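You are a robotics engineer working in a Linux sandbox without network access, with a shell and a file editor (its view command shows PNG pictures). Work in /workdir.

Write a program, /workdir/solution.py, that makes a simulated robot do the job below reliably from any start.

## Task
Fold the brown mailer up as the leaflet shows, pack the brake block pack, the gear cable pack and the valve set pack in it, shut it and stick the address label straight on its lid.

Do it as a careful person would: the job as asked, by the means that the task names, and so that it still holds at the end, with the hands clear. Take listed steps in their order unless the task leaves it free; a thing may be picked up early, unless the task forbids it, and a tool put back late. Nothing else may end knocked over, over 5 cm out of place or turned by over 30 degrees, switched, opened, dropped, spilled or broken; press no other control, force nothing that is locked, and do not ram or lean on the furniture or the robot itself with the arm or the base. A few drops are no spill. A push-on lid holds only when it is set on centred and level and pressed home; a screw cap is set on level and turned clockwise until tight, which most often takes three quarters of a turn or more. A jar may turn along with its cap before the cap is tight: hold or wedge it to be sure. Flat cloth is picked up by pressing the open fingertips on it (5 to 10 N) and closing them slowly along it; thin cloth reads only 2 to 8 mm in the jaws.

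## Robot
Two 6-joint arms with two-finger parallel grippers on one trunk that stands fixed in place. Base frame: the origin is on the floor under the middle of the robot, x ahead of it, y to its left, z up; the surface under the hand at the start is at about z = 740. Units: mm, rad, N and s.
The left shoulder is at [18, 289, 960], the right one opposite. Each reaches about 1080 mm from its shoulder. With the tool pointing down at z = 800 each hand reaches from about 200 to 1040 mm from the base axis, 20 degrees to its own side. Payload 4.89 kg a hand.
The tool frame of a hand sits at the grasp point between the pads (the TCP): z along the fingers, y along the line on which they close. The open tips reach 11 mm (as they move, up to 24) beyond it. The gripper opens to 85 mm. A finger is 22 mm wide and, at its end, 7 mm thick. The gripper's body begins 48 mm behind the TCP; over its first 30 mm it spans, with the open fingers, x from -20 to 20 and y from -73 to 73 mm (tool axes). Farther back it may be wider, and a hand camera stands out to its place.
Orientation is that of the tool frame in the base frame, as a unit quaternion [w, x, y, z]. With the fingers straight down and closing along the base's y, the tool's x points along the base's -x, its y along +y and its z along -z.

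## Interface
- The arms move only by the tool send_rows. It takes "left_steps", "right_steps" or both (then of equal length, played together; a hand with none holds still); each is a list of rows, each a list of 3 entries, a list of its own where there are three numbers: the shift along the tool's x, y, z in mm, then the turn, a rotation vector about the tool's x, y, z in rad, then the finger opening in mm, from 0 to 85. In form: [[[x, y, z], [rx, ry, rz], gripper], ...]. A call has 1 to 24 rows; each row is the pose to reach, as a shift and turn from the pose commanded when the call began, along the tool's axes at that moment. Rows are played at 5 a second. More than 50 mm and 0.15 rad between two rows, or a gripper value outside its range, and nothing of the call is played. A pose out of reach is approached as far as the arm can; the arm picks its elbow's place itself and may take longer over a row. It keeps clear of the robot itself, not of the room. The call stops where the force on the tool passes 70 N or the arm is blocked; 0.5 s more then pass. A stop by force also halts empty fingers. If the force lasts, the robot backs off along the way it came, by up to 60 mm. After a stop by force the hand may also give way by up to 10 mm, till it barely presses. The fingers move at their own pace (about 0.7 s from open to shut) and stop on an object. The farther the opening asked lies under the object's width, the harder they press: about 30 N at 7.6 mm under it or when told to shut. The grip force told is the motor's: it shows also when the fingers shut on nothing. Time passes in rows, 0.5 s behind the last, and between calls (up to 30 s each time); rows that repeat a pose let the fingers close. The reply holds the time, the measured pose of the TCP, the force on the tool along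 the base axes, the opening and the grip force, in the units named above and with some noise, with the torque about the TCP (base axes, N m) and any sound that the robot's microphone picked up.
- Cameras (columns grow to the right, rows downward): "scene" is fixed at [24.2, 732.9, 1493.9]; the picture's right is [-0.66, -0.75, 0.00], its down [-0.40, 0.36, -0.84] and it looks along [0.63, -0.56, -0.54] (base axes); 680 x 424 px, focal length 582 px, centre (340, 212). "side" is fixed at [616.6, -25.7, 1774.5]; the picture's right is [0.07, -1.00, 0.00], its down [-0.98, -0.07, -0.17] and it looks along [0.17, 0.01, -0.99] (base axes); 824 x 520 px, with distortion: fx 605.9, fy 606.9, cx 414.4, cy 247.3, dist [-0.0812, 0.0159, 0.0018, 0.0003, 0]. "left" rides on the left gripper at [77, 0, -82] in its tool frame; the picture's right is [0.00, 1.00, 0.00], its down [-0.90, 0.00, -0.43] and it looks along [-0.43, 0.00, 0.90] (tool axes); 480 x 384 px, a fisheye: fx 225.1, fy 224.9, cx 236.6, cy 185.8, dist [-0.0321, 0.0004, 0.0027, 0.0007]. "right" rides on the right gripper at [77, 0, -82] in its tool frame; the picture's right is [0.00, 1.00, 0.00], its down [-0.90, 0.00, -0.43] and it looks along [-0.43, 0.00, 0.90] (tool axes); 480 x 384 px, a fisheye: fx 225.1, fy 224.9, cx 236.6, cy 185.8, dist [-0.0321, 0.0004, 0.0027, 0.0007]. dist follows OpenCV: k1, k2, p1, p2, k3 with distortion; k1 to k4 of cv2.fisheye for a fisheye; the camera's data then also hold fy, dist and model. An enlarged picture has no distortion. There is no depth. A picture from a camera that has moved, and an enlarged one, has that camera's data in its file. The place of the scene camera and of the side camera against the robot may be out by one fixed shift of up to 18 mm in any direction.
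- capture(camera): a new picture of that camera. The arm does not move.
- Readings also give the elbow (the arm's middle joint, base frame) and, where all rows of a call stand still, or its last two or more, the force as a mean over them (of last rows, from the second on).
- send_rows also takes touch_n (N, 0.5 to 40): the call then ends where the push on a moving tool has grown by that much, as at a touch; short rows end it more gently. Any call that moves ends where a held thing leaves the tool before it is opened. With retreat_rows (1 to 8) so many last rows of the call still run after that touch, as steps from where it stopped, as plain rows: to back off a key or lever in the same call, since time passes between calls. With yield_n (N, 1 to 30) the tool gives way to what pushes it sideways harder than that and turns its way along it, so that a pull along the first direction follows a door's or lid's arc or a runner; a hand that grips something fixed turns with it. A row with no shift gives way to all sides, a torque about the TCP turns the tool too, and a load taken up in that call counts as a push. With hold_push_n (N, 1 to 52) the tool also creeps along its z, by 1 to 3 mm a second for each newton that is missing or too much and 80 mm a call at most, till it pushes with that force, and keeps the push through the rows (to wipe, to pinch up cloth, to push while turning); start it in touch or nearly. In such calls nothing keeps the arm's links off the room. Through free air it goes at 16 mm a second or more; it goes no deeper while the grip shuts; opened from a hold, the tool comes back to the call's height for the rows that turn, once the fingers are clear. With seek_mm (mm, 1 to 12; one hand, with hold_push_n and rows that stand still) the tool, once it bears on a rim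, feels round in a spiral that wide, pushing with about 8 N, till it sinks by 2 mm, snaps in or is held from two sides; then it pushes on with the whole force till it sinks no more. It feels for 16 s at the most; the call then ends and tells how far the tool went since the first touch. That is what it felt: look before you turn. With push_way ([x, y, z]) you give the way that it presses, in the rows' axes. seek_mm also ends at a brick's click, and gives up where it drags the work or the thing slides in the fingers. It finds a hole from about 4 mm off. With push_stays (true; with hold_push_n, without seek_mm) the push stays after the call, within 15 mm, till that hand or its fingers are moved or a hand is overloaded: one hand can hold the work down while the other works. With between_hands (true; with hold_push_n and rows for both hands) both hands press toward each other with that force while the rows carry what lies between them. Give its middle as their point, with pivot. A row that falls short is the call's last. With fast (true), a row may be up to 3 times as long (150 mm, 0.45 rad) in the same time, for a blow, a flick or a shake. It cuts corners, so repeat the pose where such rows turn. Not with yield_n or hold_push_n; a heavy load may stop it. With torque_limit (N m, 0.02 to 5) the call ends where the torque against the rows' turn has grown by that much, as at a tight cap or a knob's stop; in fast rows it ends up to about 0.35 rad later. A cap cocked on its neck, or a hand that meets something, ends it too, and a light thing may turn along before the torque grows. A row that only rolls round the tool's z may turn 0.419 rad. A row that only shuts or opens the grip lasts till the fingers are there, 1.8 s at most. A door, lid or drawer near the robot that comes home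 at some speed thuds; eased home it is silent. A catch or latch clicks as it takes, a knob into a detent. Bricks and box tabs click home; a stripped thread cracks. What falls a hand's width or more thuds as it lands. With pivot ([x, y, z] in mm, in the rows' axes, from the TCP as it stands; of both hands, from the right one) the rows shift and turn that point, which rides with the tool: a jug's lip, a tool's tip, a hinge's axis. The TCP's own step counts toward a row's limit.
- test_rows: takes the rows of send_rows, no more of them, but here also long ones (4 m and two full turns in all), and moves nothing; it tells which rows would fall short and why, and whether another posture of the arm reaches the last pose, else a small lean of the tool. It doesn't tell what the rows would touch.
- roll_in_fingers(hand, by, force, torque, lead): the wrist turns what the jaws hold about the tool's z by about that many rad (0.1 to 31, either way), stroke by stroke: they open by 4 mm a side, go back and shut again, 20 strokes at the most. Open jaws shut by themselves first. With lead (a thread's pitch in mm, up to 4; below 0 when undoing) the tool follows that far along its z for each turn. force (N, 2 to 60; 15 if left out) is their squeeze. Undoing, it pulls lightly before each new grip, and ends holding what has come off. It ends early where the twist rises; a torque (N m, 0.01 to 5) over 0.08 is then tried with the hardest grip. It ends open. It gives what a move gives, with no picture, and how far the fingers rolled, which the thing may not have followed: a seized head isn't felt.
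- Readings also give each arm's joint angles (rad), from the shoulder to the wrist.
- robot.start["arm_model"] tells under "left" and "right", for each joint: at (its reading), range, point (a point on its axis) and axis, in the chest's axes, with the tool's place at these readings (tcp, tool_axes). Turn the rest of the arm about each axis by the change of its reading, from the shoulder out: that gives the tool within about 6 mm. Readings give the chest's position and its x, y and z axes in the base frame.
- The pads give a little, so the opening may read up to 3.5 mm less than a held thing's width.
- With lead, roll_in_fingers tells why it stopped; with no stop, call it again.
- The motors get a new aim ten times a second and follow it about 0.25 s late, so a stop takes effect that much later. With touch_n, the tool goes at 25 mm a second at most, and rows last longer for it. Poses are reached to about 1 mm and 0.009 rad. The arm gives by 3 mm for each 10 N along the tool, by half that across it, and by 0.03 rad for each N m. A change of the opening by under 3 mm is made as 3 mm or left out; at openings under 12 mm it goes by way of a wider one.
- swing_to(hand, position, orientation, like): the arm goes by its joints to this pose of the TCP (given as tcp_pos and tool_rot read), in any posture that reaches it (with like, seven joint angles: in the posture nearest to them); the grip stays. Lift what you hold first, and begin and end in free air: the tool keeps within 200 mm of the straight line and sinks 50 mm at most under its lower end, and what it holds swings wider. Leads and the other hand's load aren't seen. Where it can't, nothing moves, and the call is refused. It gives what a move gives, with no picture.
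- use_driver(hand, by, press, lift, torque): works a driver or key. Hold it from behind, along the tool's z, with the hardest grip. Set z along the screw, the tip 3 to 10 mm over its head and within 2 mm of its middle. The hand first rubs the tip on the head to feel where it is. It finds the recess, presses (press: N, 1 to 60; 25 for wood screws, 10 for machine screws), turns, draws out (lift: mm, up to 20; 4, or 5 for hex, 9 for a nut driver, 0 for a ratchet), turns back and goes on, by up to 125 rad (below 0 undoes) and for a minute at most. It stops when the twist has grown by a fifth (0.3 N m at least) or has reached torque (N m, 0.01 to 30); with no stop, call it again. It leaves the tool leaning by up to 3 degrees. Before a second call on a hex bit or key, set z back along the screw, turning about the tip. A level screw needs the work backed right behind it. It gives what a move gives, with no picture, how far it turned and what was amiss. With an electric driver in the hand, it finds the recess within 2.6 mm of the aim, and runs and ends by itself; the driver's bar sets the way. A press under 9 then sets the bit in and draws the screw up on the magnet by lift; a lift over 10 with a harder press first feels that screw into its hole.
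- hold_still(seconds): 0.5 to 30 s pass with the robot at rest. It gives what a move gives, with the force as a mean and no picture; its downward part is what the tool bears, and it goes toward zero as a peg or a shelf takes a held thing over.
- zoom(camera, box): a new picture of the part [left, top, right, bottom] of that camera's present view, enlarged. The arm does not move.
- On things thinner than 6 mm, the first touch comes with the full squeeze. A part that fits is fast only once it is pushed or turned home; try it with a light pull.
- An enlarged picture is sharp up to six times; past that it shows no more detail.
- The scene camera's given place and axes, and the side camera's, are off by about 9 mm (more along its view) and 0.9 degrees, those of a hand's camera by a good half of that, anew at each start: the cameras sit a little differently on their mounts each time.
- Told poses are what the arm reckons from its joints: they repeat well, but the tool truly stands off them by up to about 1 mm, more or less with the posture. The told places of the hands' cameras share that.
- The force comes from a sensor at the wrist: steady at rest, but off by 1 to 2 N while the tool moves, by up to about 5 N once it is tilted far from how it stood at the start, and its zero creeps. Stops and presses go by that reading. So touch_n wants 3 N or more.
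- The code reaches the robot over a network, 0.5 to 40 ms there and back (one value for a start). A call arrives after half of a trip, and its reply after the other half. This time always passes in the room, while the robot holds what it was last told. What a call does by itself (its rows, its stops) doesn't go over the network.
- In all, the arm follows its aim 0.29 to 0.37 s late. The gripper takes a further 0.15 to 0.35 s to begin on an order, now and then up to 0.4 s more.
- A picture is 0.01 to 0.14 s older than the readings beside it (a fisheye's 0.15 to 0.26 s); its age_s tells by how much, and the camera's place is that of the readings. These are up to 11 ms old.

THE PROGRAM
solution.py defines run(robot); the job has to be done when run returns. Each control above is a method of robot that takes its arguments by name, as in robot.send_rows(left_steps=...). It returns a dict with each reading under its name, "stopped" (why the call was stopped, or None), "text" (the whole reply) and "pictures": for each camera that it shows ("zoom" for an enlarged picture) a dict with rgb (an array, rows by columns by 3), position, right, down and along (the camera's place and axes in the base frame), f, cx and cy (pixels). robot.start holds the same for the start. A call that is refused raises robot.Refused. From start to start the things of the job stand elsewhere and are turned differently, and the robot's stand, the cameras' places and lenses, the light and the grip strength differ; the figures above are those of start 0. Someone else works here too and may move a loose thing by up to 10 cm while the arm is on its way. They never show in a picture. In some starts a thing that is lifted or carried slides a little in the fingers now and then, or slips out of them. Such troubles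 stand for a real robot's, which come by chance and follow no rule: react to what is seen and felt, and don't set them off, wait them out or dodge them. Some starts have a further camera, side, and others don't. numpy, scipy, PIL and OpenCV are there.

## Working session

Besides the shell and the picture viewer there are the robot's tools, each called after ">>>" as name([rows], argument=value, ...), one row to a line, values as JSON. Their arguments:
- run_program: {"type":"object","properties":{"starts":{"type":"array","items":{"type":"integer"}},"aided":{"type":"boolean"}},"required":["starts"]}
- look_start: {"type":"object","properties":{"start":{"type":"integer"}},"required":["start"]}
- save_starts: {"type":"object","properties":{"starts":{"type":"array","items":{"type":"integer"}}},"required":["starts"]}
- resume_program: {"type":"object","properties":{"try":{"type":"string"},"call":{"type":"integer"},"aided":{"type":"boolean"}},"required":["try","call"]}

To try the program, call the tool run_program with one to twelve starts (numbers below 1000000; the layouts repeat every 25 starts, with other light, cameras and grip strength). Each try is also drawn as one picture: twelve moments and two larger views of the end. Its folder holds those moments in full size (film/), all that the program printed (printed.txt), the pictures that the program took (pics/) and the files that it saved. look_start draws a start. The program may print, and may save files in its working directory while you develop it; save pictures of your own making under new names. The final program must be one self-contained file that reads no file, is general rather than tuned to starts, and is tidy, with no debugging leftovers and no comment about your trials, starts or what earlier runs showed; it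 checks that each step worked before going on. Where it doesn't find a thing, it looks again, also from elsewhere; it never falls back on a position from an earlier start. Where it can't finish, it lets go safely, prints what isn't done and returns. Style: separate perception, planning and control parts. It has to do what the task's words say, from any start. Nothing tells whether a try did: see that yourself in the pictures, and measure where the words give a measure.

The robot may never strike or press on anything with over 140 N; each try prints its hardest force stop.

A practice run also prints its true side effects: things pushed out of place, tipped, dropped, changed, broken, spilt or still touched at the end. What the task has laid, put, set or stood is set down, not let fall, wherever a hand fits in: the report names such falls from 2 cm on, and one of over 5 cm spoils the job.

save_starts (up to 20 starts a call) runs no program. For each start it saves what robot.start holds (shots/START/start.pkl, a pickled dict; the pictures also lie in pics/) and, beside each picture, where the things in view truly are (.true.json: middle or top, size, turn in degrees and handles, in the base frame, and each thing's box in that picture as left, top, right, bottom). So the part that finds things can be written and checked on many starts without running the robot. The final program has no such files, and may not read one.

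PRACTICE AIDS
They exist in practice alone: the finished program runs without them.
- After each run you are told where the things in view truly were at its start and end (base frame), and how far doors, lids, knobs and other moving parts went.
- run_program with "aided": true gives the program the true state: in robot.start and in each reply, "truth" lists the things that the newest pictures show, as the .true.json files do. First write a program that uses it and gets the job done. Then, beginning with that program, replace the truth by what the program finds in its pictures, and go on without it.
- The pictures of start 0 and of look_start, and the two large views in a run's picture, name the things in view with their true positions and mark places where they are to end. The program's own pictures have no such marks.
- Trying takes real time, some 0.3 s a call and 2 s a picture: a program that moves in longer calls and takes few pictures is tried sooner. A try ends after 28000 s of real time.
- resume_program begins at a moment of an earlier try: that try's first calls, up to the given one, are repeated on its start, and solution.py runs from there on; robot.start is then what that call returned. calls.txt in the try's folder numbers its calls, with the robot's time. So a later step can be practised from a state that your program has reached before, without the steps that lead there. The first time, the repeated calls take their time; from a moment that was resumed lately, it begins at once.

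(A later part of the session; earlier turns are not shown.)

```bash
cd /workdir; cat src/4_control.py; cat src/1_geometry.py
```

```text
# ======================================================================================
# Control: checked moves, touches and readings
# ======================================================================================

class Rig:
    """Moves the hands through waypoints in the base frame and keeps the latest readings."""

    ROW_TIME = 0.2
    ROW_TURN = 7.5
    ROWS_A_CALL = 24
    STIFFNESS = 2.5

    def __init__(self, robot):
        self.robot = robot
        self.reading = robot.start
        self.arms = {hand: Arm(robot.start, hand) for hand in HANDS}
        self.commanded = {hand: self.measured(hand) for hand in HANDS}
        self.aim = dict(self.commanded)
        self.opening = {hand: min(85.0, self.width(hand)) for hand in HANDS}
        self.table_front = 550.0
        self.heard = ''
        self.at_rest = True

    def measured(self, hand):
        w, x, y, z = self.reading[f'{hand}_tool_rot']
        return pose(self.reading[f'{hand}_tcp_pos'], Rotation.from_quat([x, y, z, w]).as_matrix())

    def joints(self, hand):
        return np.array(self.reading[f'{hand}_joint angles'])[Arm.MOVING]

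    def width(self, hand):
        return self.reading[f'{hand}_grip_width']

    def squeeze(self, hand):
        return self.reading[f'{hand}_finger_force']

    def lift_force(self, hand):
        return self.reading[f'{hand}_contact_force'][2]

    def balls(self):
        """Balls that cover both arms and hands as they stand."""
        parts = []
        for hand in HANDS:
            fingers = hand_balls(self.width(hand))
            parts += [self.arms[hand].balls(self.joints(hand)),
                      np.column_stack([apply(self.measured(hand), fingers[:, :3]), fingers[:, 3]])]
        return np.vstack(parts)

    def picture(self, camera):
        """A picture is a little old when it comes, so the arms first come to rest."""
        if not self.at_rest:
            self.reading, self.at_rest = self.robot.hold_still(seconds=0.5), True
        return self.robot.capture(camera=camera)['pictures'][camera]

    def rows(self, start, opening, waypoints):
        """The poses and openings, one for each row, that lead through the waypoints."""
        rows = []
        for point in waypoints:
            distance, angle = apart(start, point.pose)
            count = max(1, int(np.ceil(max(distance / point.step, angle / self.ROW_TURN) - 1e-6)))
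            goal = opening if point.opening is None else point.opening
            rows += [(blend(start, point.pose, part), opening + part * (goal - opening))
                     for part in np.arange(1, count + 1) / count]
            rows += [rows[-1]] * round(point.wait / self.ROW_TIME)
            start, opening = point.pose, goal
        return rows

    def reaches(self, hand, target):
        joints = self.joints(hand)
        for part in np.linspace(0, 1, 7)[1:]:
            joints = self.arms[hand].solve(blend(self.aim[hand], target, part), joints)
            if joints is None:
                return False
        return joints[2] > 0.25

    def check(self, rows):
        """Refuse rows that are out of reach, or bring an arm to the table or to the other arm."""
        joints = {hand: self.joints(hand) for hand in HANDS}
        balls = {hand: self.arms[hand].balls(joints[hand]) for hand in HANDS}
        count = len(rows['left'])
        for index in (*range(1, count - 1, 2), count - 1):
            for hand in HANDS:
                solved = self.arms[hand].solve(rows[hand][index][0], joints[hand])
                if solved is None:
                    raise Trouble(f'a path is out of reach of the {hand} arm')
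                if solved is not joints[hand]:
                    joints[hand], balls[hand] = solved, self.arms[hand].balls(solved)
                x, _, z, radius = balls[hand].T
                if (np.hypot(np.maximum(self.table_front - x, 0), np.maximum(z - TABLE, 0)) < radius + 5).any():
                    raise Trouble(f'a path would bring the {hand} arm to the table')
            left, right = balls['left'], balls['right']
            if (np.linalg.norm(left[:, None, :3] - right[:, :3], axis=2) < left[:, 3:] + right[:, 3]).any():
                raise Trouble('a path would bring the arms together')

    def move(self, paths, **options):
        """Play the hands' paths together. Tells whether a touch that was asked for ended the move."""
        rows = self.in_step({hand: self.rows(self.aim[hand], self.opening[hand], paths.get(hand, []))
                             for hand in HANDS})
        self.check(rows)
        self.at_rest, resumed = False, 0
        while rows['left']:
            stop, played = self.send({hand: rows[hand][:self.ROWS_A_CALL] for hand in HANDS}, paths, options)
            rows = {hand: rows[hand][played:] for hand in HANDS}
            if not stop:
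                continue
            if 'left the tool' in stop and resumed < 8:
                # This stop also comes when a finger leaves the card; the job checks its own grips.
                resumed += 1
                lead = {hand: self.rows(self.commanded[hand], rows[hand][0][1], path([rows[hand][0][0]], 20))
                        for hand in HANDS}
                rows = {hand: first + rows[hand][1:] for hand, first in self.in_step(lead).items()}
                continue
            self.aim.update({hand: self.commanded[hand] for hand in paths})
            if 'touch_n' in options and 'asked' in stop:
                return True
            self.aim = dict(self.commanded)
            raise Trouble(stop)
        return False

    def in_step(self, rows):
        """Both hands' rows at one length: a hand that is done stays where it is."""
        count = max(map(len, rows.values()))
        last = {hand: rows[hand][-1] if rows[hand] else (self.aim[hand], self.opening[hand]) for hand in HANDS}
        return {hand: rows[hand] + [last[hand]] * (count - len(rows[hand])) for hand in HANDS}

    def send(self, rows, moving, options):
        """One call. Gives why it was stopped, if it was, and how many rows were completed."""
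        steps = {}
        for hand in HANDS:
            here = self.commanded[hand]
            if hand in moving or not np.array_equal(here, rows[hand][0][0]):
                steps[f'{hand}_steps'] = [[apply(inverse(here), frame[:3, 3]).tolist(), twist(here, frame).tolist(),
                                           float(np.clip(opening, 0, 85))] for frame, opening in rows[hand]]
        self.reading = self.robot.send_rows(**steps, **options)
        self.heard += ''.join(re.findall(r'heard:(.*)', self.reading['text']))
        short = re.search(r'.*out of reach.*', self.reading['text'])
        stop, last = self.reading['stopped'] or (short and short.group()), len(rows['left'])
        row = re.search(r'row (\d+)', stop or '')
        last = min(int(row.group(1)), last) if row else last
        for hand in HANDS:
            self.aim[hand], self.opening[hand] = rows[hand][last - 1]
            self.commanded[hand] = self.measured(hand) if stop else self.aim[hand]
        return stop, last - 1 if stop else last

    def grip(self, hand, opening):
        self.move({hand: path([self.aim[hand]], opening=opening, wait=FINGER_TIME)})

    def feel(self, hand, target, force=4):
        """Go slowly towards the target. Tells whether the hand touched something on its way."""
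        return self.move({hand: path([target], 8)}, touch_n=force)

    def bear_down(self, hand, force, idle):
        """Press down with about this force; idle is what the sensor read before the touch."""
        for _ in range(4):
            missing = force - (self.lift_force(hand) - idle)
            if abs(missing) < 0.12 * force:
                return
            self.move({hand: path([raised(self.aim[hand], -missing / self.STIFFNESS)], 4, wait=0.2)})
        if abs(force - (self.lift_force(hand) - idle)) > 0.4 * force:
            raise Trouble(f'the {hand} hand finds nothing firm to press on')
"""Fold a flat mailer up, put three packs in it, shut it and stick a label on its lid.

The file has five parts: geometry, perception, planning, control and the job.
Lengths are in mm and angles in degrees, except for the arms' joint angles (rad).
A pose is a 4 x 4 matrix. The mailer's frame has its origin on the table under the middle
of its base, x towards its right side, y towards its lid and z up. "Folds" is a dict of
crease angles, each named after the panel that it turns; a missing one lies flat.
"""
import re
from collections import namedtuple
from itertools import chain, combinations, product, repeat

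import cv2
import numpy as np
from scipy.spatial.transform import Rotation


class Trouble(Exception):
    """A step did not go as it should."""


# ======================================================================================
# Geometry: poses, the things of the job and the robot's body
# ======================================================================================

TABLE = 740.0
HANDS = ('left', 'right')
OTHER = {'left': 'right', 'right': 'left'}
DOWN = np.array([0.0, 0.0, -1.0])


def unit(vector):
    return np.asarray(vector, float) / np.linalg.norm(vector)


def sin_cos(angle):
    return np.sin(np.radians(angle)), np.cos(np.radians(angle))


def span(first, last, step):
    """Even steps from first to last, none longer than step."""
    return np.linspace(first, last, int(abs(last - first) / step) + 2)


def pose(point, rotation=np.eye(3)):
    matrix = np.eye(4)
    matrix[:3, :3], matrix[:3, 3] = rotation, point
    return matrix


def shift(x=0.0, y=0.0, z=0.0):
    return pose((x, y, z))


def turn(axis, angle, about=(0, 0, 0)):
    rotation = cv2.Rodrigues(unit(axis) * np.radians(angle))[0]
    return pose(about - rotation @ about, rotation)


def planar(x, y, yaw, z=0.0):
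    sin, cos = sin_cos(yaw)
    return pose((x, y, z), [[cos, -sin, 0], [sin, cos, 0], [0, 0, 1]])


def yaw_of(frame):
    return float(np.degrees(np.arctan2(frame[1, 0], frame[0, 0])))


def inverse(frame):
    return pose(-frame[:3, :3].T @ frame[:3, 3], frame[:3, :3].T)


def apply(frame, points):
    return np.asarray(points, float) @ frame[:3, :3].T + frame[:3, 3]


def raised(frame, height):
    return shift(z=height) @ frame


def twist(a, b):
    """The rotation vector (rad, in a's axes) that turns pose a like pose b."""
    return Rotation.from_matrix(a[:3, :3].T @ b[:3, :3]).as_rotvec()


def apart(a, b):
    """The distance and the angle between two poses."""
    return np.linalg.norm(a[:3, 3] - b[:3, 3]), np.degrees(np.linalg.norm(twist(a, b)))


def blend(a, b, part):
    return pose(a[:3, 3] + part * (b[:3, 3] - a[:3, 3]), a[:3, :3] @ cv2.Rodrigues(part * twist(a, b))[0])


def axes(z, x):
    """The rotation with this z axis whose x axis is nearest to x."""
    z = unit(z)
    x = unit(x - z * (z @ x))
    return np.column_stack([x, np.cross(z, x), z])


def rectangle(left, right, near, far):
    return [(left, near), (right, near), (right, far), (left, far)]


class Slab:
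    """A flat solid: a convex, counter-clockwise outline from z = 0 to its thickness."""

    def __init__(self, corners, thickness):
        self.corners = np.array(corners, float)
        self.thickness = thickness
        self.sides = np.roll(self.corners, -1, axis=0) - self.corners
        rim = np.vstack([np.linspace(corner, corner + side, int(np.linalg.norm(side) / 5) + 1, endpoint=False)
                         for corner, side in zip(self.corners, self.sides)])
        self.rims = np.stack([np.column_stack([rim, np.full(len(rim), z)]) for z in (0, thickness)])

    def distance(self, points):
        """How far points lie outside the outline, seen along z; below zero inside it."""
        offsets = np.asarray(points, float)[..., None, :2] - self.corners
        parts = np.clip((offsets * self.sides).sum(-1) / (self.sides ** 2).sum(-1), 0, 1)
        distance = np.linalg.norm(offsets - parts[..., None] * self.sides, axis=-1).min(-1)
        inside = (self.sides[:, 0] * offsets[..., 1] >= self.sides[:, 1] * offsets[..., 0]).all(-1)
        return np.where(inside, -distance, distance)


def block(length, width, height):
    return Slab(rectangle(-length / 2, length / 2, -width / 2, width / 2), height)


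CARD = 3.0
Panel = namedtuple('Panel', 'parent hinge axis slab')


def lay_out_panels():
    """The panels of the flat mailer, each after its parent. The base may rock on its back crease."""
    def panel(parent, hinge, axis, corners):
        return Panel(parent, (*hinge, CARD / 2), axis, Slab(corners, CARD))

    panels = {
        'base': panel(None, (0, 54), (-1, 0, 0), rectangle(-93.4, 93.4, -54, 54)),
        'front wall': panel('base', (0, -54), (-1, 0, 0), rectangle(-91, 91, -113, -54)),
        'back wall': panel('base', (0, 54), (1, 0, 0), rectangle(-91, 91, 54, 112.8)),
        'lid': panel('back wall', (0, 112.8), (1, 0, 0), rectangle(-83, 83, 112.8, 217.5)),
        'tuck': panel('lid', (0, 217.5), (1, 0, 0), [(-77.8, 217.5), (77.8, 217.5), (77.8, 250), (72, 264),
                                                     (58, 270.3), (-58, 270.3), (-72, 264), (-77.8, 250)]),
    }
    ear = [(90, 57.5), (140, 57.5), (140, 95.5), (116, 109), (90, 111.5)]
    right_half = (
        ('back ear', 'back wall', 90, ear),
        ('front ear', 'front wall', 90, [(x, -y) for x, y in reversed(ear)]),
        ('outer wall', 'base', 93.4, rectangle(93.4, 152.3, -55.5, 55.5)),
        ('wall top', 'outer wall', 152.3, rectangle(152.3, 159.1, -51.5, 51.5)),
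        ('inner wall', 'wall top', 159.1, [(159.1, -51.5), (216.8, -48.3), (216.8, 48.3), (159.1, 51.5)]),
        ('wing', 'lid', 82.2, [(82.2, 115), (97, 118.5), (109, 127), (120, 140), (132.3, 161), (132.3, 194),
                               (82.2, 211)]),
    )
    for (side, sign), (name, parent, crease, corners) in product((('right', 1), ('left', -1)), right_half):
        parent = parent if parent in panels else f'{side} {parent}'
        corners = [(sign * x, y) for x, y in corners][::sign]
        panels[f'{side} {name}'] = panel(parent, (sign * crease, 0), (0, -sign, 0), corners)
    return panels


PANELS = lay_out_panels()


def panel_frames(folds):
    """For each panel, the pose that takes it from the flat mailer to the folded one."""
    frames = {None: np.eye(4)}
    for name, panel in PANELS.items():
        frames[name] = frames[panel.parent] @ turn(panel.axis, folds.get(name, 0), panel.hinge)
    return frames


def springy(folds):
    """The creases that have been bent, or stand up, and that no closed side wall holds."""
    bent = {name for name, angle in folds.items() if abs(angle) > 10 and name != 'base'}
    bent |= {'lid'} if 'back wall' in bent else set()
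    closed = [side for side in HANDS if folds.get(f'{side} outer wall', 0) > 80]
    held = {name for name in bent for side in closed if name.startswith(side) and 'wing' not in name}
    return sorted(bent - held - ({'front wall', 'back wall'} if closed else set()))


def mailer_solids(mailer, folds):
    frames = panel_frames(folds)
    return [(mailer @ frames[name], panel.slab) for name, panel in PANELS.items()]


def solid_points(solids):
    return np.vstack([apply(frame, slab.rims.reshape(-1, 3)) for frame, slab in solids])


class Pack(namedtuple('Pack', 'name length width height hue')):
    """A pack's frame lies on the table under its middle, with x along its length."""

    @property
    def slab(self):
        return block(self.length, self.width, self.height)


PACKS = (Pack('brake block pack', 78, 42, 18, hue=350),
         Pack('gear cable pack', 75, 52, 16, hue=222),
         Pack('valve set pack', 60, 36, 17, hue=50))

# The label's frame lies in its middle, with y towards the top of its print. On its stand,
# the lower end of the label is free.
LABEL = block(50, 76, 0.1)
LABEL_HEIGHT = 60.0
BARCODE = Slab(rectangle(-16, 16, -31, -16), 0)
STAND_FOOT = (shift(y=32, z=-LABEL_HEIGHT), block(80, 100, 20))


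def table_face(edge):
    """The front face of the table's top, as solids, from a frame on its edge."""
    return [(edge @ shift(z=-28), block(1000, 4, 28))]


def tip_length(opening):
    """How far the fingertips stand out beyond the tool's origin."""
    return float(np.interp(opening, [0, 20, 40, 60, 85], [24, 23.6, 21.8, 18.5, 11]))


def finger_points(opening, finger):
    """Points along the edges of one finger (+1 or -1 along the tool's y), in the tool's frame."""
    pad = [(x, y, z) for x in (-11, 11) for y in (0, 7) for z in (0, -37.5)]
    link = [(x, y, z) for x in (-7.5, 7.5) for y, z in ((6, -6.5), (11, -6.5), (13, -12), (13, -42))]
    points = np.vstack([np.linspace(a, b, 24) for part in (pad, link) for a, b in combinations(part, 2)])
    return (points + (0, opening / 2, tip_length(opening))) * (1, finger, 1)


def hand_balls(opening):
    """Balls (x, y, z, radius) that cover a hand, in the tool's frame."""
    half, tip = opening / 2, tip_length(opening)
    finger = [(half + 5, tip - depth, 13) for depth in (6, 18, 30)]
    finger += [(half + 9, tip - 46, 20), (half + 24, tip - 48, 18), (half / 2 + 38, tip / 2 - 50, 18),
               (half / 4 + 55, -65 - half / 2, 19), (half / 2 + 10, -52, 24), (26, -82, 29)]
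    balls = [(0, sign * y, z, radius) for y, z, radius in finger for sign in (1, -1)]
    balls += [(0, 0, z, 44) for z in (-120, -150, -180)] + [(-40, 0, -105, 30), (84, 0, -102, 28)]
    return np.array(balls, float)


class Arm:
    """The kinematics of one arm, from the model that the robot tells."""

    MOVING = [0, 1, 3, 4, 5, 6]

    def __init__(self, start, hand):
        model = start['arm_model'][hand]
        chest = pose(start['chest position'], np.array(start['chest axes']).T)
        self.zero = np.array(model['at'])[self.MOVING]
        self.limits = np.array(model['range'])[self.MOVING]
        self.points = apply(chest, np.array(model['point'])[self.MOVING])
        self.axes = np.array([unit(chest[:3, :3] @ model['axis'][joint]) for joint in self.MOVING])
        tool_axes = np.array(model['tool_axes'])
        self.tool = chest @ pose(model['tcp'], axes(tool_axes[2], tool_axes[0]))

    def chain(self, joints):
        """The joints' points and axes, and the tool's pose."""
        frame, points, directions = np.eye(4), [], []
        for point, axis, angle in zip(self.points, self.axes, np.degrees(joints - self.zero)):
            frame = frame @ turn(axis, angle, point)
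            points.append(apply(frame, point))
            directions.append(frame[:3, :3] @ axis)
        return np.array(points), np.array(directions), frame @ self.tool

    def solve(self, target, joints):
        """The joint angles near the given ones that put the tool at the target, or None."""
        for _ in range(40):
            points, directions, tool = self.chain(joints)
            error = np.concatenate([(target[:3, 3] - tool[:3, 3]) / 300, tool[:3, :3] @ twist(tool, target)])
            if np.abs(error).max() < 1e-3:
                within = (joints > self.limits[:, 0] + 0.03) & (joints < self.limits[:, 1] - 0.03)
                return joints if within.all() else None
            jacobian = np.vstack([np.cross(directions, tool[:3, 3] - points).T / 300, directions.T])
            step = jacobian.T @ np.linalg.solve(jacobian @ jacobian.T + 1e-4 * np.eye(6), error)
            joints = joints + step * min(1, 0.3 / np.abs(step).max())
        return None

    def balls(self, joints):
        """Balls (x, y, z, radius) that cover the arm down to the hand."""
        points, directions, tool = self.chain(joints)
        _, shoulder, elbow, wrist_1, wrist_2, wrist_3 = points
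        across = directions[2] * np.sign((wrist_2 - wrist_1) @ directions[2])
        onward = unit(wrist_3 - wrist_2)
        links = ((shoulder, elbow + 130 * across, 60), (elbow + 150 * across, elbow - 25 * across, 62),
                 (elbow, wrist_1, 46), (wrist_1 - 35 * across, wrist_2 + 10 * across, 46),
                 (wrist_2 - 25 * onward, wrist_3 + 10 * onward, 46),
                 (wrist_3 - 25 * tool[:3, 2], apply(tool, (0, 0, -200)), 46))
        return np.vstack([np.linspace((*a, radius), (*b, radius), 10) for a, b, radius in links])
```

```bash
cd /workdir; sed -n 315,366p src/3_planning.py; cat dev/tail_shadow.py dev/tail_resume.py; cat /tmp/t.py; cat dev/tr.py; ls; ls runs 2>/dev/null | tail
```

```text
# ---- The packs

GRIP_DEPTH = 8.5
CARRY_HEIGHT = 30
Slot = namedtuple('Slot', 'x tilt')
# The outer packs go in tilted, so that the hand leans clear of the side walls. The fingers
# find no room beside the middle one, which is let go just above its neighbours.
SLOTS = dict(zip(PACKS, (Slot(-49, -12), Slot(44, 12), Slot(-5, 0))))
SLOT_Y = 6


def pack_grip(pack):
    """The hand's pose in the frame of the pack that it holds."""
    return tool((0, 0, pack.height - GRIP_DEPTH), attitude(OFF_LID + 2, 0, 0), pack.width)


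def pack_in_box(pack):
    """The pose at which a pack is let go in the mailer."""
    x, tilt = SLOTS[pack]
    sin = sin_cos(tilt)[0]
    height = CARD + 1 + abs(sin) * pack.width / 2 if tilt else CARD + 21 - (pack.height - GRIP_DEPTH)
    return shift(x, SLOT_Y, height) @ turn((0, 1, 0), -tilt) @ planar(0, 0, -90)


def above_slot(pack):
    return shift(x=-np.sign(SLOTS[pack].tilt) * 12, z=55) @ pack_in_box(pack)


def grips(pack, frame):
    """The pack's pose as seen from either end, the one with the hand's camera towards the robot first."""
    return sorted((frame, frame @ planar(0, 0, 180)), key=lambda end: end[0, 0] + 0.3 * end[1, 0])


def shoving_poses(pack, frame):
    """Ways to set the shut fingertips on the middle of a pack."""
    top = apply(frame, (0, 0, pack.height))
    return [fingertip(top, DOWN, attitude(lean, towards, camera))
            for lean, towards, camera in ((10, 180, 180), (25, 180, 180), (25, -135, -135), (35, 180, -120),
                                          (35, -90, -90), (35, -135, -60))]


def plan_carry(pack, start):
    """The pack's way, in the mailer's frame: low over the table, round the lid and up over the side wall."""
    lifted = raised(start, CARRY_HEIGHT)
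    aside = shift(x=max(0, 260 - start[0, 3])) @ lifted
    return [lifted, aside, pose((260, 0, CARRY_HEIGHT), start[:3, :3]), planar(175, 0, -90, CARRY_HEIGHT),
            planar(165, 0, -90, 78), raised(above_slot(pack), 15)]


def hand_gap(frame, opening, points):
# ---- dev only: compare the eyes with the truth, record everything
import hashlib, pickle, time as _time
MODE = globals().get('MODE', 'watch')
TRUTH, RECORD = {}, []
NAMES = {'tuck': 'tuck flap', 'left wing': 'left lid wing', 'right wing': 'right lid wing'}
def SHORT(n): return ''.join(w[0] for w in n.split()) if ' ' in n else n
class Spy:
    def __init__(s, robot):
        s.robot, s.start, s.Refused, s.n, s.t = robot, robot.start, robot.Refused, 0, 0; s.note(robot.start)
    def note(s, r):
        t = r.get('truth') or []
        for x in (t.get('things', []) if isinstance(t, dict) else t): TRUTH[x['name']] = dict(x, n=s.n)
        s.t = r.get('time_s', s.t)
        if r.get('stopped') and 'as much as was asked' not in r['stopped'] and 'left the tool' not in r['stopped']: print(f'  [{s.n}] STOP', r['stopped'][:90])
        for l in r.get('text', '').split('\n'):
            if 'heard' in l and 'heard: click' not in l: print(f'  [{s.n}]', l[:100])
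        return r
    def __getattr__(s, name):
        def call(**k):
            s.n += 1
            return s.note(getattr(s.robot, name)(**k))
        return call
def true_mailer(T=None):
    T = T or TRUTH
    if 'brown mailer' not in T: return None
    t = T['brown mailer']; M = planar(*t['centre'][:2], t['yaw'], TABLE)
    F = {n: T['brown mailer ' + NAMES.get(n, n)]['now'] for n in PANELS if 'brown mailer ' + NAMES.get(n, n) in T}
    if t['tilt'] > 5:
        F['base'] = t['tilt']; M = M @ shift(y=-(54 - 54 * sin_cos(t['tilt'])[1]))
    return M, F
def true_thing(name, T=None):
    t = (T or TRUTH).get(name)
    return None if t is None else planar(*t['centre'][:2], t['yaw'], t['centre'][2] - t['size'][2] / 2)
def pose_error(A, B, sym=360):
    D = inverse(B) @ A
    return np.array([D[0, 3], D[1, 3], (yaw_of(D) + sym / 2) % sym - sym / 2])
def fmt(e): return '(%.1f %.1f %.1f)' % tuple(e)
_shot = Eyes.shot
def shot(self, camera, picture, balls):
    s = _shot(self, camera, picture, balls)
    s.meta = (camera, {k: v for k, v in picture.items() if k != 'rgb'}, hashlib.sha1(np.ascontiguousarray(picture['rgb']).tobytes()).hexdigest(), balls.astype(np.float32))
    return s
Eyes.shot = shot
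def shadow(name):
    real = getattr(Eyes, name)
    def method(self, shots, *args):
        mounts = dict(self.mounts); t0 = _time.process_time()
        got = real(self, shots, *args); dt = _time.process_time() - t0
        RECORD.append(dict(method=name, n=SPY.n, shots=[s.meta for s in shots], mounts=mounts, truth=dict(TRUTH),
                           args=[a.name if isinstance(a, Pack) else a for a in args]))
        extra, bad, want = '', got is None, None
        if name in ('flat_mailer', 'calibrate', 'mailer') and true_mailer():
            M, F = true_mailer(); want = (M, F) if name == 'mailer' else M
            if got is not None:
                e = pose_error(got[0] if name == 'mailer' else got, M); extra = fmt(e)
                bad = max(abs(e[:2])) > (40 if name == 'flat_mailer' else 4) or abs(e[2]) > (12 if name == 'flat_mailer' else 2.5)
                if name == 'mailer':
                    d = {n: got[1].get(n, 0) - F.get(n, 0) for n in PANELS if n in F or n == 'base'}
                    extra += ' ' + ' '.join(f'{SHORT(n)}={got[1].get(n, 0):.0f}/{F.get(n, 0):.0f}' for n in d if abs(d[n]) > 6)
                    bad |= any(abs(v) > 12 for n, v in d.items() if n in args[2] and args[2][n] > 5)
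            if name == 'mailer':
                want = (M, {**args[1][0], 'base': 0, **F}); plain = [g for g in args[1] if not g['base']]
                if len(plain) > 1: extra += ' | true ' + ' '.join(f'{SHORT(n)}={F.get(n, 0):.0f}' for n in plain[0] if plain[0][n] != plain[-1].get(n))
        elif name in ('pack', 'label_on_stand', 'label_near'):
            want = true_thing(args[0].name if name == 'pack' else 'address label')
            if got is not None and want is not None:
                e = pose_error(got, want, 180 if name == 'pack' else 360); extra = fmt(e)
                bad = max(abs(e[:2])) > 6 or abs(e[2]) > 6
            if name == 'pack': extra += ' ' + args[0].name[:4]
        if bad or VERBOSE: print(f'  [{SPY.n}] {"BAD " if bad else ""}{name}', 'NONE' if got is None else '', extra, f'{dt:.0f}s' if dt > 3 else '')
        return want if bad and MODE == 'fallback' and want is not None else got
    setattr(Eyes, name, method)
VERBOSE = globals().get('VERBOSE', False)
for _n in [n for n in vars(Eyes) if not n.startswith('_') and n not in ('shot', 'search_mailer') and callable(vars(Eyes)[n]) and not isinstance(vars(Eyes)[n], staticmethod)]: shadow(_n)
LOG = []
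_send = Rig.send
def send(self, *a):
    try: return _send(self, *a)
    finally:
        import inspect
        tag = '/'.join([f.function for f in inspect.stack(0)[2:6] if f.function not in ('run', 'play', 'action', '<lambda>', 'work', 'move', 'traced', 'g')][:2])
        LOG.append(dict(n=SPY.n, t=SPY.t, tag=tag, truth=dict(TRUTH), stop=self.reading['stopped'], hands={h: (self.measured(h), self.aim[h], self.reading[h + '_contact_force'], self.width(h)) for h in HANDS}))
Rig.send = send
_steps = Job.steps
def steps(self):
    def wrap(name, f):
        def g():
            print(f'[{SPY.n}]', name.split()[0], name.split()[-2][:5], end='; ')
            try: f()
            finally: pickle.dump(RECORD, open('record.pkl', 'wb')); pickle.dump(LOG, open('log.pkl', 'wb'))
        return g
    return [(n, wrap(n, f)) for n, f in _steps(self)]
Job.steps = steps
_run = run
def run(robot):
    global SPY
    SPY = Spy(robot)
    _run(SPY)
    print(f'[{SPY.n}] t={SPY.t:.0f} end')
# ---- dev only: rebuild the job's state at a moment of an earlier try
import glob, json
TRACE = []
def trace(job):
    rig = job.rig; M, F = true_mailer()
    tips = ' '.join(f"{h[0]}{np.round(apply(inverse(M) @ rig.measured(h), (0, 0, tip_length(rig.width(h))))).astype(int).tolist()}F{np.round(M[:3, :3].T @ rig.reading[h + '_contact_force']).astype(int).tolist()}w{rig.width(h):.0f}".replace(' ', '') for h in TRACE_HANDS)
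    print(f'   {SPY.n}', tips, TRUTH['brown mailer']['centre'][:2], TRUTH['brown mailer']['yaw'], ' '.join(f'{SHORT(n)}={F.get(n, 0):.0f}' for n in TRACE))
TRACE_HANDS = ['right']
def resumed(robot, run_name, call):
    global SPY
    d = glob.glob(f'/workdir/runs/{run_name}*')[0]; start = int(d.split('start')[-1])
    R = [r for r in pickle.load(open(d + '/record.pkl', 'rb')) if r['n'] <= call]
    TRUTH.update(R[-1]['truth']); RECORD.extend(R)
    SPY = Spy(robot); SPY.n = call
    first = pickle.load(open(f'/workdir/shots/{start % 25}/start.pkl', 'rb'))
    SPY.start = {**first, **SPY.hold_still(seconds=0.5)}
    job = Job(SPY); job.eyes.mounts = R[-1]['mounts']
    for h in HANDS:
        if job.rig.opening[h] < 2: job.rig.opening[h] = 0
    job.mailer, job.folds = true_mailer()
    job.packs = {p: true_thing(p.name) for p in PACKS}; job.label = true_thing('address label')
    e = min((590, 640, 690), key=lambda v: abs(v - json.load(open('/workdir/dev/layouts.json'))[str(start % 25)]['edge'][1]))
    job.room = Room(planar(e, 0, -90, TABLE)); job.rig.table_front = e; job.eyes.wood = table_face(job.room.edge)
    job.station = job.room.station(job.room.along(job.mailer))
    send = job.rig.send
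    def traced(*a):
        try: return send(*a)
        finally:
            if TRACE: trace(job)
    job.rig.send = traced
    return job
def finish(job, first):
    steps = job.steps(); k = [n for n, _ in steps].index(first)
    for n, f in steps[k:]:
        try: f()
        except Trouble as t:
            print('Stopped:', t); break
    print(f'[{SPY.n}] t={SPY.t:.0f} end')
def run(robot):
    job = resumed(robot, '086_start66', 203); TRACE[:] = ['right wall top', 'right inner wall', 'right outer wall', 'back wall', 'lid']
    R = turn((1, 0, 0), OFF_LID)[:3, :3] @ attitude(0, 0, -125)
    def on_top(x, z): return tool((x, -8, z), R)
    job.play('right', path([on_top(83, 90)], opening=0, wait=FINGER_TIME) + path([on_top(83, 70)], 10))
    for x, d in ((83, 4), (83, 7), (83, 10), (83, 14)):
        job.play('right', path([on_top(x, 62 - d)], 3, wait=0.8))
    job.play('right', path([on_top(86, 100)])); print(job.rig.heard)
"""python3 dev/tr.py run first last hands names...  (names: fw bw lid row rwt ..., or packs/label)"""
import sys; sys.path.insert(0,'/workdir/dev')
from replay import *
d=glob.glob(f'/workdir/runs/{sys.argv[1]}*')[0]; a,b=map(int,sys.argv[2:4]); H=[h for h in S.HANDS if h[0] in sys.argv[4]]; N=sys.argv[5:]
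for r in pickle.load(open(d+'/log.pkl','rb')):
    if not a<=r['n']<=b: continue
    M,F=S.true_mailer(r['truth']); F={S.SHORT(k):v for k,v in F.items()}; o=[]
    for h in H:
        T,A,f,w=r['hands'][h]; tip=lambda T:np.round(S.apply(S.inverse(M)@T,(0,0,S.tip_length(w)))).astype(int).tolist()
        o.append(f"{h[0]}{tip(T)}F{np.round(M[:3,:3].T@f).astype(int).tolist()}w{w:.0f}".replace(' ',''))
    for n in N:
        t=[x for k,x in r['truth'].items() if k.startswith(n)] if n in('brake','gear','valve','address') else None
        o.append(f"{n[:3]}={np.round(S.apply(S.inverse(M),t[0]['centre'])).astype(int).tolist()}y{t[0]['yaw']-S.yaw_of(M):.0f}t{t[0]['tilt']:.0f}".replace(' ','') if t else f'{n}={F.get(n,0):.0f}')
    print(r['n'],f"{r['t']:.0f}",r['tag'][:18],*o,np.round([*M[:2,3],S.yaw_of(M)]).astype(int).tolist(),(r['stop'] or '')[:30])
dev
geom_truth.py
pics
runs
shots
solution.py
src
start0
survey.py
085_start63
086_start66
086_start68
086_start69
086_start70
086_start71
086_start72
086_start73
086_start74
087_start66
```

```bash
cd /workdir; cat src/2_perception.py
```

```text
# ======================================================================================
# Perception: from pictures to poses and fold angles
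# ======================================================================================
# A thing is first searched for on a grid, by the colours under its points. Then its
# outline is fitted to the edges in the pictures.

Fit = namedtuple('Fit', 'values support')

CARD_CONTRAST = 0.45
CELL = 4
WHOLE_TABLE = (560, 1100, -700, 700)
ON_TABLE = (30, 30, 0, 0, 0, 15)


class Shot:
    """A white-balanced picture, its camera, and which of its pixels the robot does not hide."""

    def __init__(self, camera, picture, mount, balls):
        self.camera = camera
        self.told = pose(picture['position'], axes(picture['along'], np.array(picture['right'])))
        self.frame = self.told @ mount
        self.focal = np.array([picture['f'], picture.get('fy', picture['f'])])
        self.centre = np.array([picture['cx'], picture['cy']])
        self.fisheye = picture['dist'] if picture.get('model') == 'fisheye' else None
        rgb = np.asarray(picture['rgb'], np.float32)
        self.size = rgb.shape[:2]
        self.seen = self.unhidden(balls)
        self.rgb = self.balanced(rgb)
        self.hue, self.saturation, _ = cv2.split(cv2.cvtColor(cv2.blur(self.rgb, (2, 2)), cv2.COLOR_RGB2HSV))

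    def project(self, points, frame=None):
        local = apply(inverse(self.frame if frame is None else frame), points)
        if self.fisheye is None:
            return self.centre + self.focal * local[..., :2] / np.maximum(local[..., 2:], 1)
        radius = np.maximum(np.linalg.norm(local[..., :2], axis=-1, keepdims=True), 1e-9)
        angle = np.arctan2(radius, local[..., 2:])
        bent = angle * np.polyval([*self.fisheye[::-1], 1], np.minimum(angle, 1.4) ** 2)
        return self.centre + self.focal * local[..., :2] * bent / radius

    def unhidden(self, balls):
        seen = np.ones(self.size, np.uint8)
        if self.fisheye is not None:
            rows, columns = np.indices(self.size)
            seen[np.hypot(columns - self.centre[0], rows - self.centre[1]) > self.focal[0]] = 0
        local = apply(inverse(self.frame), balls[:, :3])
        ring = np.array([(*sin_cos(angle), 0) for angle in range(0, 360, 30)])
        for ball, (x, y, z) in zip(balls, local):
            distance = np.linalg.norm((x, y, z))
            if z > 0 and distance > ball[3] + 15:
                radius = (ball[3] + 3) / np.sqrt(1 - (ball[3] / distance) ** 2)
                rim = radius * ring @ axes(ball[:3] - self.frame[:3, 3], self.frame[:3, 0] + 0.01).T
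                cv2.fillPoly(seen, [np.clip(self.project(ball[:3] + rim), -3000, 3000).astype(np.int32)], 0)
        return seen > 0

    def balanced(self, rgb):
        """The picture scaled so that the bright greys, mostly the table, come out as 1."""
        pixels = rgb[self.seen] + 1
        greys = pixels[pixels.max(axis=1) < 1.35 * pixels.min(axis=1)]
        greys = greys if len(greys) > 500 else pixels
        brightness = greys.sum(axis=1)
        return rgb / np.median(greys[brightness >= np.percentile(brightness, 60)], axis=0)

    @staticmethod
    def sample(image, pixels):
        pixels = pixels.astype(np.float32)
        return cv2.remap(image.astype(np.float32), pixels[..., 0], pixels[..., 1], cv2.INTER_LINEAR)

    def cover(self, solids, frame=None):
        """The pixels that the solids take up."""
        mask = np.zeros(self.size, np.uint8)
        for place, slab in solids:
            low, high = np.clip(self.project(apply(place, slab.rims), frame), -2000, 2000)
            for layer in np.linspace(low, high, int(slab.thickness / 1.5) + 1):
                cv2.fillPoly(mask, [np.rint(layer * 8).astype(np.int32)], 1, shift=3)
        return mask > 0

    def coloured(self, hue, within, saturation):
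        return ((np.abs((self.hue - hue + 180) % 360 - 180) < within) & (self.saturation > saturation)
                & (self.rgb.max(axis=2) > 0.08))

    def pack_colour(self, pack):
        return self.coloured(pack.hue, 10, 0.47) if pack.hue < 90 else self.coloured(pack.hue, 18, 0.36)


class Look(namedtuple('Look', 'shot tone purity vote usable')):
    """A shot as it shows one thing.

    tone is higher on the thing than round it, and so is purity, which shadows leave alone;
    vote is 1 where a pixel looks like the thing, -1 where it does not and 0 where it can't
    be told; usable marks where edges may be sought.
    """


def card_look(shot, wood=np.False_):
    """wood marks pixels as brown as the card, among which no edges are sought."""
    packs = np.any([shot.pack_colour(pack) for pack in PACKS], axis=0).astype(np.uint8)
    usable = shot.seen & ~(cv2.dilate(cv2.morphologyEx(packs, cv2.MORPH_OPEN, np.ones((2, 2))), np.ones((7, 7))) > 0)
    vote = np.where(shot.coloured(32, 16, 0.2), 1.0, -1.0) * usable
    red, _, blue = cv2.split(shot.rgb)
    return Look(shot, red - blue, (red - blue) / (red + 0.05), vote, usable & ~wood)


def pack_look(shot, pack):
    """The tone is the pack's own colour, with grey and the brown of the card taken out."""
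    red, green, blue = cv2.split(shot.rgb)
    if pack.hue < 90:
        tone = (green - blue) - 0.5 * (red - blue)
    else:
        tone = blue - red if pack.hue < 300 else (red - green) - (green - blue)
    colour = cv2.morphologyEx(shot.pack_colour(pack).astype(np.uint8), cv2.MORPH_CLOSE, np.ones((5, 5)))
    for patch in cv2.findContours(colour, cv2.RETR_EXTERNAL, cv2.CHAIN_APPROX_SIMPLE)[0]:
        if cv2.contourArea(patch) > 0.4 * cv2.contourArea(cv2.convexHull(patch)):
            cv2.fillConvexPoly(colour, cv2.convexHull(patch), 1)
    return Look(shot, tone, tone, np.where(colour, 1.0, -1.0) * shot.seen, shot.seen)


def label_look(shot):
    white = shot.rgb.min(axis=2)
    grey = np.ptp(cv2.blur(shot.rgb, (3, 3)), axis=2) < 0.05 + 0.25 * white
    return Look(shot, white, white, np.clip((white - 0.4) * 5, -1, 1) * (shot.seen & grey), shot.seen)


def search(looks, groups, area, yaws):
    """The pose on the table at which the groups (points, weight) get the most votes, and their mean vote."""
    points = np.vstack([group for group, _ in groups])
    weights = np.concatenate([np.full(len(group), weight) / len(group) for group, weight in groups])
    heights = np.round(points[:, 2] / 6) * 6
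    pad = int(np.linalg.norm(points[:, :2], axis=1).max() / CELL) + 1
    xs, ys = (np.arange(low - pad * CELL, high + pad * CELL, CELL) for low, high in (area[:2], area[2:]))
    layers = {}
    for height in set(heights):
        grid = np.stack(np.meshgrid(xs, ys, [TABLE + height], indexing='ij'), axis=-1)[:, :, 0]
        votes = np.array([look.shot.sample(look.vote, look.shot.project(grid)) for look in looks])
        layers[height] = votes.sum(axis=0) / np.maximum(np.abs(votes).sum(axis=0), 1)
    rows, columns = len(xs) - 2 * pad, len(ys) - 2 * pad
    best = (-np.inf, None)
    for yaw in yaws:
        cells = np.rint(apply(planar(0, 0, yaw), points)[:, :2] / CELL).astype(int) + pad
        score = np.zeros((rows, columns), np.float32)
        for (i, j), height, weight in zip(cells, heights, weights):
            score += weight * layers[height][i:i + rows, j:j + columns]
        _, top, _, (j, i) = cv2.minMaxLoc(score)
        if top > best[0]:
            best = (top, planar(xs[i + pad], ys[j + pad], yaw, TABLE))
    return best[1], best[0] / np.abs(weights).sum()


def around(thing, reach=130):
    x, y = thing[:2, 3]
    return x - reach, x + reach, y - reach, y + reach


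def grid_on(slab, spacing, inner, outer):
    """Points on a slab's top that lie between two distances outside its outline."""
    low, high = slab.corners.min(axis=0) - max(outer, 0), slab.corners.max(axis=0) + max(outer, 0)
    points = np.array([(x, y, slab.thickness) for x in span(low[0] + 3, high[0] - 3, spacing)
                       for y in span(low[1] + 3, high[1] - 3, spacing)])
    distance = slab.distance(points)
    return points[(distance > inner) & (distance < outer)]


def outline(shot, solids, frame):
    """Which rim points of the solids lie on their joint outline, with pixels and outward normals."""
    cover = shot.cover(solids, frame)
    indices, pixels, normals, first = [], [], [], 0
    for place, slab in solids:
        rims = shot.project(apply(place, slab.rims), frame)
        ahead = np.roll(rims[0], -1, axis=0) - rims[0]
        normal = ahead[:, ::-1] * (1, -1) / (np.linalg.norm(ahead, axis=1, keepdims=True) + 1e-9)
        normal *= np.sign((normal * (rims[0] - rims[0].mean(axis=0))).sum())
        count = rims.shape[1]
        outer = (((rims[1] - rims[0]) * normal).sum(axis=1) > 0) * count + np.arange(count)
        indices.append(first + outer)
        pixels.append(rims.reshape(-1, 2)[outer])
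        normals.append(normal)
        first += 2 * count
    indices, pixels, normals = map(np.concatenate, (indices, pixels, normals))
    across = shot.sample(cover, pixels[:, None] + normals[:, None] * np.array([-3, 1.8, 4])[:, None])
    keep = (across[:, 0] > 0.9) & (across[:, 1:] < 0.3).all(axis=1)
    return indices[keep], pixels[keep], normals[keep]


def edge_offsets(look, pixels, normals, reach, contrast):
    """How far along each normal the tone drops: NaN where it does not, inf where that can't be seen."""
    if not len(pixels):
        return np.zeros(0)
    steps = np.arange(-reach - 2.5, reach + 2.6, 0.5)
    line = pixels[:, None] + normals[:, None] * steps[:, None]

    def sides(image):
        means = np.lib.stride_tricks.sliding_window_view(look.shot.sample(image, line), 4, axis=1).mean(axis=2)
        return means[:, :-5], means[:, 5:]

    drop, (inside, outside), places = np.subtract(*sides(look.tone)), sides(look.purity), steps[4:-4]
    clear = (drop > 0.015) & (inside - outside > contrast * inside) & (inside > 0.025)
    best = np.clip((drop * clear / (1 + (places / reach) ** 2)).argmax(axis=1), 1, len(places) - 2)
    before, peak, after = (drop[np.arange(len(best)), best + k] for k in (-1, 0, 1))
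    offsets = places[best] + np.clip(0.25 * (after - before) / np.maximum(2 * peak - before - after, 1e-6), -0.5, 0.5)
    offsets[~clear[np.arange(len(best)), best]] = np.nan
    alike = np.isnan(offsets) & (look.shot.sample(look.vote, line).min(axis=1) > 0.5)
    offsets[alike | (look.shot.sample(look.usable, line).min(axis=1) < 0.99)] = np.inf
    return offsets


def fit_outline(looks, model, spread, contrast, reaches=(10, 7, 4, 3)):
    """Fit the values, which start at 0 and may be off by about spread, to the edges in the looks.

    model(values) gives the solids and the cameras' poses. The support is the share of the
    visible outline that ends up on an edge.
    """
    spread = np.array(spread, float)
    values, support = np.zeros(len(spread)), 0.0
    for reach in reaches:
        solids, frames = model(values)
        marks, visible = [], 0
        for look, frame in zip(looks, frames):
            indices, pixels, normals = outline(look.shot, solids, frame)
            offsets = edge_offsets(look, pixels, normals, reach, contrast)
            found = np.isfinite(offsets)
            visible += np.count_nonzero(~np.isinf(offsets))
            marks.append((indices[found], pixels[found] + normals[found] * offsets[found, None], normals[found]))

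        def misses(trial):
            trial_solids, trial_frames = model(trial)
            points = solid_points(trial_solids)
            return np.concatenate([((edges - look.shot.project(points[chosen], place)) * across).sum(axis=1)
                                   for look, place, (chosen, edges, across) in zip(looks, trial_frames, marks)])

        miss = misses(values)
        if len(miss) < 12:
            return Fit(values, 0.0)
        slopes = np.column_stack([(miss - misses(values + 0.01 * step)) * 100 if step.any() else 0 * miss
                                  for step in np.diag(spread)])
        prior, step = values / np.maximum(spread, 1e-9), np.zeros(len(spread))
        for scale in np.geomspace(reach / 2, 0.6, 6):
            weighted = slopes.T / (1 + ((miss - slopes @ step) / scale) ** 2) ** 2
            step = np.linalg.solve(weighted @ slopes + 4 * np.eye(len(spread)), weighted @ miss - 4 * prior)
        values = values + step * spread
        support = np.count_nonzero(np.abs(miss - slopes @ step) < 1.5) / visible
    return Fit(values, support)


def nudge(values):
    """The pose for a shift and a rotation vector (degrees)."""
    return pose(values[:3], cv2.Rodrigues(np.radians(values[3:6]))[0])


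def fit_thing(looks, frame, slab, spread, contrast):
    """A slab's pose near the frame, and the support for it."""
    cameras = [look.shot.frame for look in looks]
    fit = fit_outline(looks, lambda values: ([(frame @ nudge(values), slab)], cameras), spread, contrast)
    return frame @ nudge(fit.values), fit.support


def fit_label(look, frame, spread):
    """The label's pose near the frame, or None. Its print has edges too, so the barcode picks the right fit."""
    def tone(place, points):
        return look.shot.sample(look.tone, look.shot.project(apply(place, points))[None]).mean()

    bars = grid_on(BARCODE, 2, -np.inf, 0)
    paper = np.array([(x, y, 0) for x in range(-16, 17, 4) for y in (-35, -12, -9)])
    fits = [fit_thing([look], frame @ shift(y=y), LABEL, spread, 0.3) for y in (0, -8, 8)]
    scores = [1 - tone(place, bars) / (tone(place, paper) + 0.01) + 0.1 * support for place, support in fits]
    frame, support = fits[np.argmax(scores)]
    return frame if max(scores) > 0.17 and support > 0.25 else None


class Eyes:
    """Finds the things in shots. Each method gives None where it does not see its thing."""

    def __init__(self):
        self.mounts = {}
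        self.wood = []

    def shot(self, camera, picture, balls):
        return Shot(camera, picture, self.mounts.get(camera, np.eye(4)), balls)

    def calibrate(self, shots, mailer):
        """Learn how the hands' cameras really sit, from several views of the flat mailer."""
        def mounts(values):
            return {hand: nudge(part) for hand, part in zip(HANDS, values[6:].reshape(2, 6))}

        def model(values):
            cameras = [shot.told @ mounts(values)[shot.camera] for shot in shots]
            return mailer_solids(mailer @ nudge(values), {}), cameras

        spread = ON_TABLE + 2 * (8, 8, 8, 1, 1, 1)
        fit = fit_outline([card_look(shot) for shot in shots], model, spread, CARD_CONTRAST, (12, 10, 7, 4, 3, 3))
        if fit.support < 0.75:
            return None
        self.mounts = mounts(fit.values)
        for shot in shots:
            shot.frame = shot.told @ self.mounts[shot.camera]
        return mailer @ nudge(fit.values)

    @staticmethod
    def search_mailer(looks, folds, area, yaws):
        frames = panel_frames(folds)
        points = np.vstack([apply(frames[name], grid_on(panel.slab, 26, -np.inf, -2))
                            for name, panel in PANELS.items()])
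        return search(looks, [(points, 1)], area, yaws)

    def flat_mailer(self, shots):
        """The rough pose of the flat mailer, wherever it lies."""
        sheet = Slab(rectangle(-280, 280, -170, 330), CARD)
        points = grid_on(sheet, 24, -np.inf, 0)
        distance = np.min([panel.slab.distance(points) for panel in PANELS.values()], axis=0)
        groups = [(points[distance < -2], 1), (points[(distance > 10) & (distance < 50)], -0.7)]
        mailer, score = search([card_look(shot) for shot in shots], groups, WHOLE_TABLE, range(0, 360, 4))
        return mailer if score > 0.5 else None

    def mailer(self, shots, near, guesses, loose):
        """The mailer's pose and folds, from the first guess at its folds unless another suits clearly better."""
        before = mailer_solids(near, guesses[0])
        looks = [card_look(shot, shot.cover(self.wood) & ~shot.cover(before)) for shot in shots]
        cameras = [shot.frame for shot in shots]

        def votes(mailer, folds):
            return sum(look.vote[look.shot.cover(mailer_solids(mailer, folds))].sum() for look in looks)

        def refine(mailer, folds):
            def state(values):
                bent = {name: folds.get(name, 0) + change for name, change in zip(loose, values[6:])}
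                bent['base'] = bent['back wall'] if folds.get('base') else 0
                return mailer @ nudge(values), {**folds, **bent}

            fit = fit_outline(looks, lambda values: (mailer_solids(*state(values)), cameras),
                              ON_TABLE + tuple(loose.values()), CARD_CONTRAST)
            return fit.support, *state(fit.values)

        def likeliest(starts):
            fits = [refine(start, folds) for start, folds in zip(starts, guesses)]
            return fits[np.argmax([votes(*fit[1:]) + 150 * (fit is fits[0]) for fit in fits])]

        best = likeliest([near] * len(guesses))
        if best[0] < 0.75:
            yaws = yaw_of(near) + np.arange(-45, 46, 3)
            farther = likeliest(self.search_mailer(looks, folds, around(near), yaws)[0] for folds in guesses)
            best = max(best, farther, key=lambda fit: votes(*fit[1:]))
        return best[1:] if best[0] > 0.6 else None

    def pack(self, shots, pack, area=WHOLE_TABLE, floor=0.0):
        looks = [pack_look(shot, pack) for shot in shots]
        top, ring = (grid_on(pack.slab, *rule) + (0, 0, floor) for rule in ((9, -np.inf, -2), (14, 6, 20)))
        frame, score = search(looks, [(top, 2), (ring, -1)], area, range(0, 180, 6))
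        if score < 0.3:
            return None
        frame, support = fit_thing(looks, raised(frame, floor), pack.slab, ON_TABLE, 0.5)
        return frame if support > 0.4 else None

    def label_on_stand(self, shots, near=None):
        """The white label over the dark foot of its stand, which lies towards the label's top."""
        looks = [label_look(shot) for shot in shots]
        if near is not None:
            return self.label_over(looks, near @ STAND_FOOT[0])
        dark, ring = (grid_on(STAND_FOOT[1], *rule) for rule in ((8, -np.inf, -2), (20, 25, 50)))
        stands = [search(looks, [(dark, -1), (ring, 0.7)], (*WHOLE_TABLE[:2], y, y + 200), range(0, 180, 30))
                  for y in range(*WHOLE_TABLE[2:], 200)]
        labels = (self.label_over(looks, stand) for stand, _ in sorted(stands, key=lambda option: -option[1])[:4])
        return next((label for label in labels if label is not None), None)

    @staticmethod
    def label_over(looks, stand):
        place, foot = STAND_FOOT
        lift = (0, 0, LABEL_HEIGHT)
        dark, ring = (apply(place, grid_on(foot, *rule)) + lift for rule in ((8, -np.inf, -2), (20, 25, 50)))
        white = grid_on(LABEL, 8, -np.inf, -2) + lift
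        rim = apply(stand, [(*(70 * np.array(sin_cos(angle))), LABEL_HEIGHT) for angle in range(0, 360, 20)])
        look = max(looks, key=lambda look: np.count_nonzero(look.shot.cover([(stand, foot)]) & look.usable)
                   * look.shot.sample(look.usable, look.shot.project(rim)[None]).mean() ** 4)

        def turned(yaw):
            camera = apply(inverse(planar(*stand[:2, 3], yaw, TABLE) @ shift(y=-place[1, 3])), look.shot.frame[:3, 3])
            through = dark + (camera - dark) * (LABEL_HEIGHT - dark[:, 2:]) / (camera[2] - dark[:, 2:])
            groups = [(white, 1), (dark[LABEL.distance(through) > 2], -1), (ring, 0.5)]
            return search([look], groups, around(stand, 70), [yaw])

        frame, score = max(map(turned, range(0, 360, 6)), key=lambda option: option[1])
        return fit_label(look, raised(frame, LABEL_HEIGHT), ON_TABLE) if score > 0.55 else None

    def label_near(self, shots, frame, spread):
        frame, support = fit_thing([label_look(shot) for shot in shots], frame, LABEL, spread, 0.2)
        return frame if support > 0.5 else None
```

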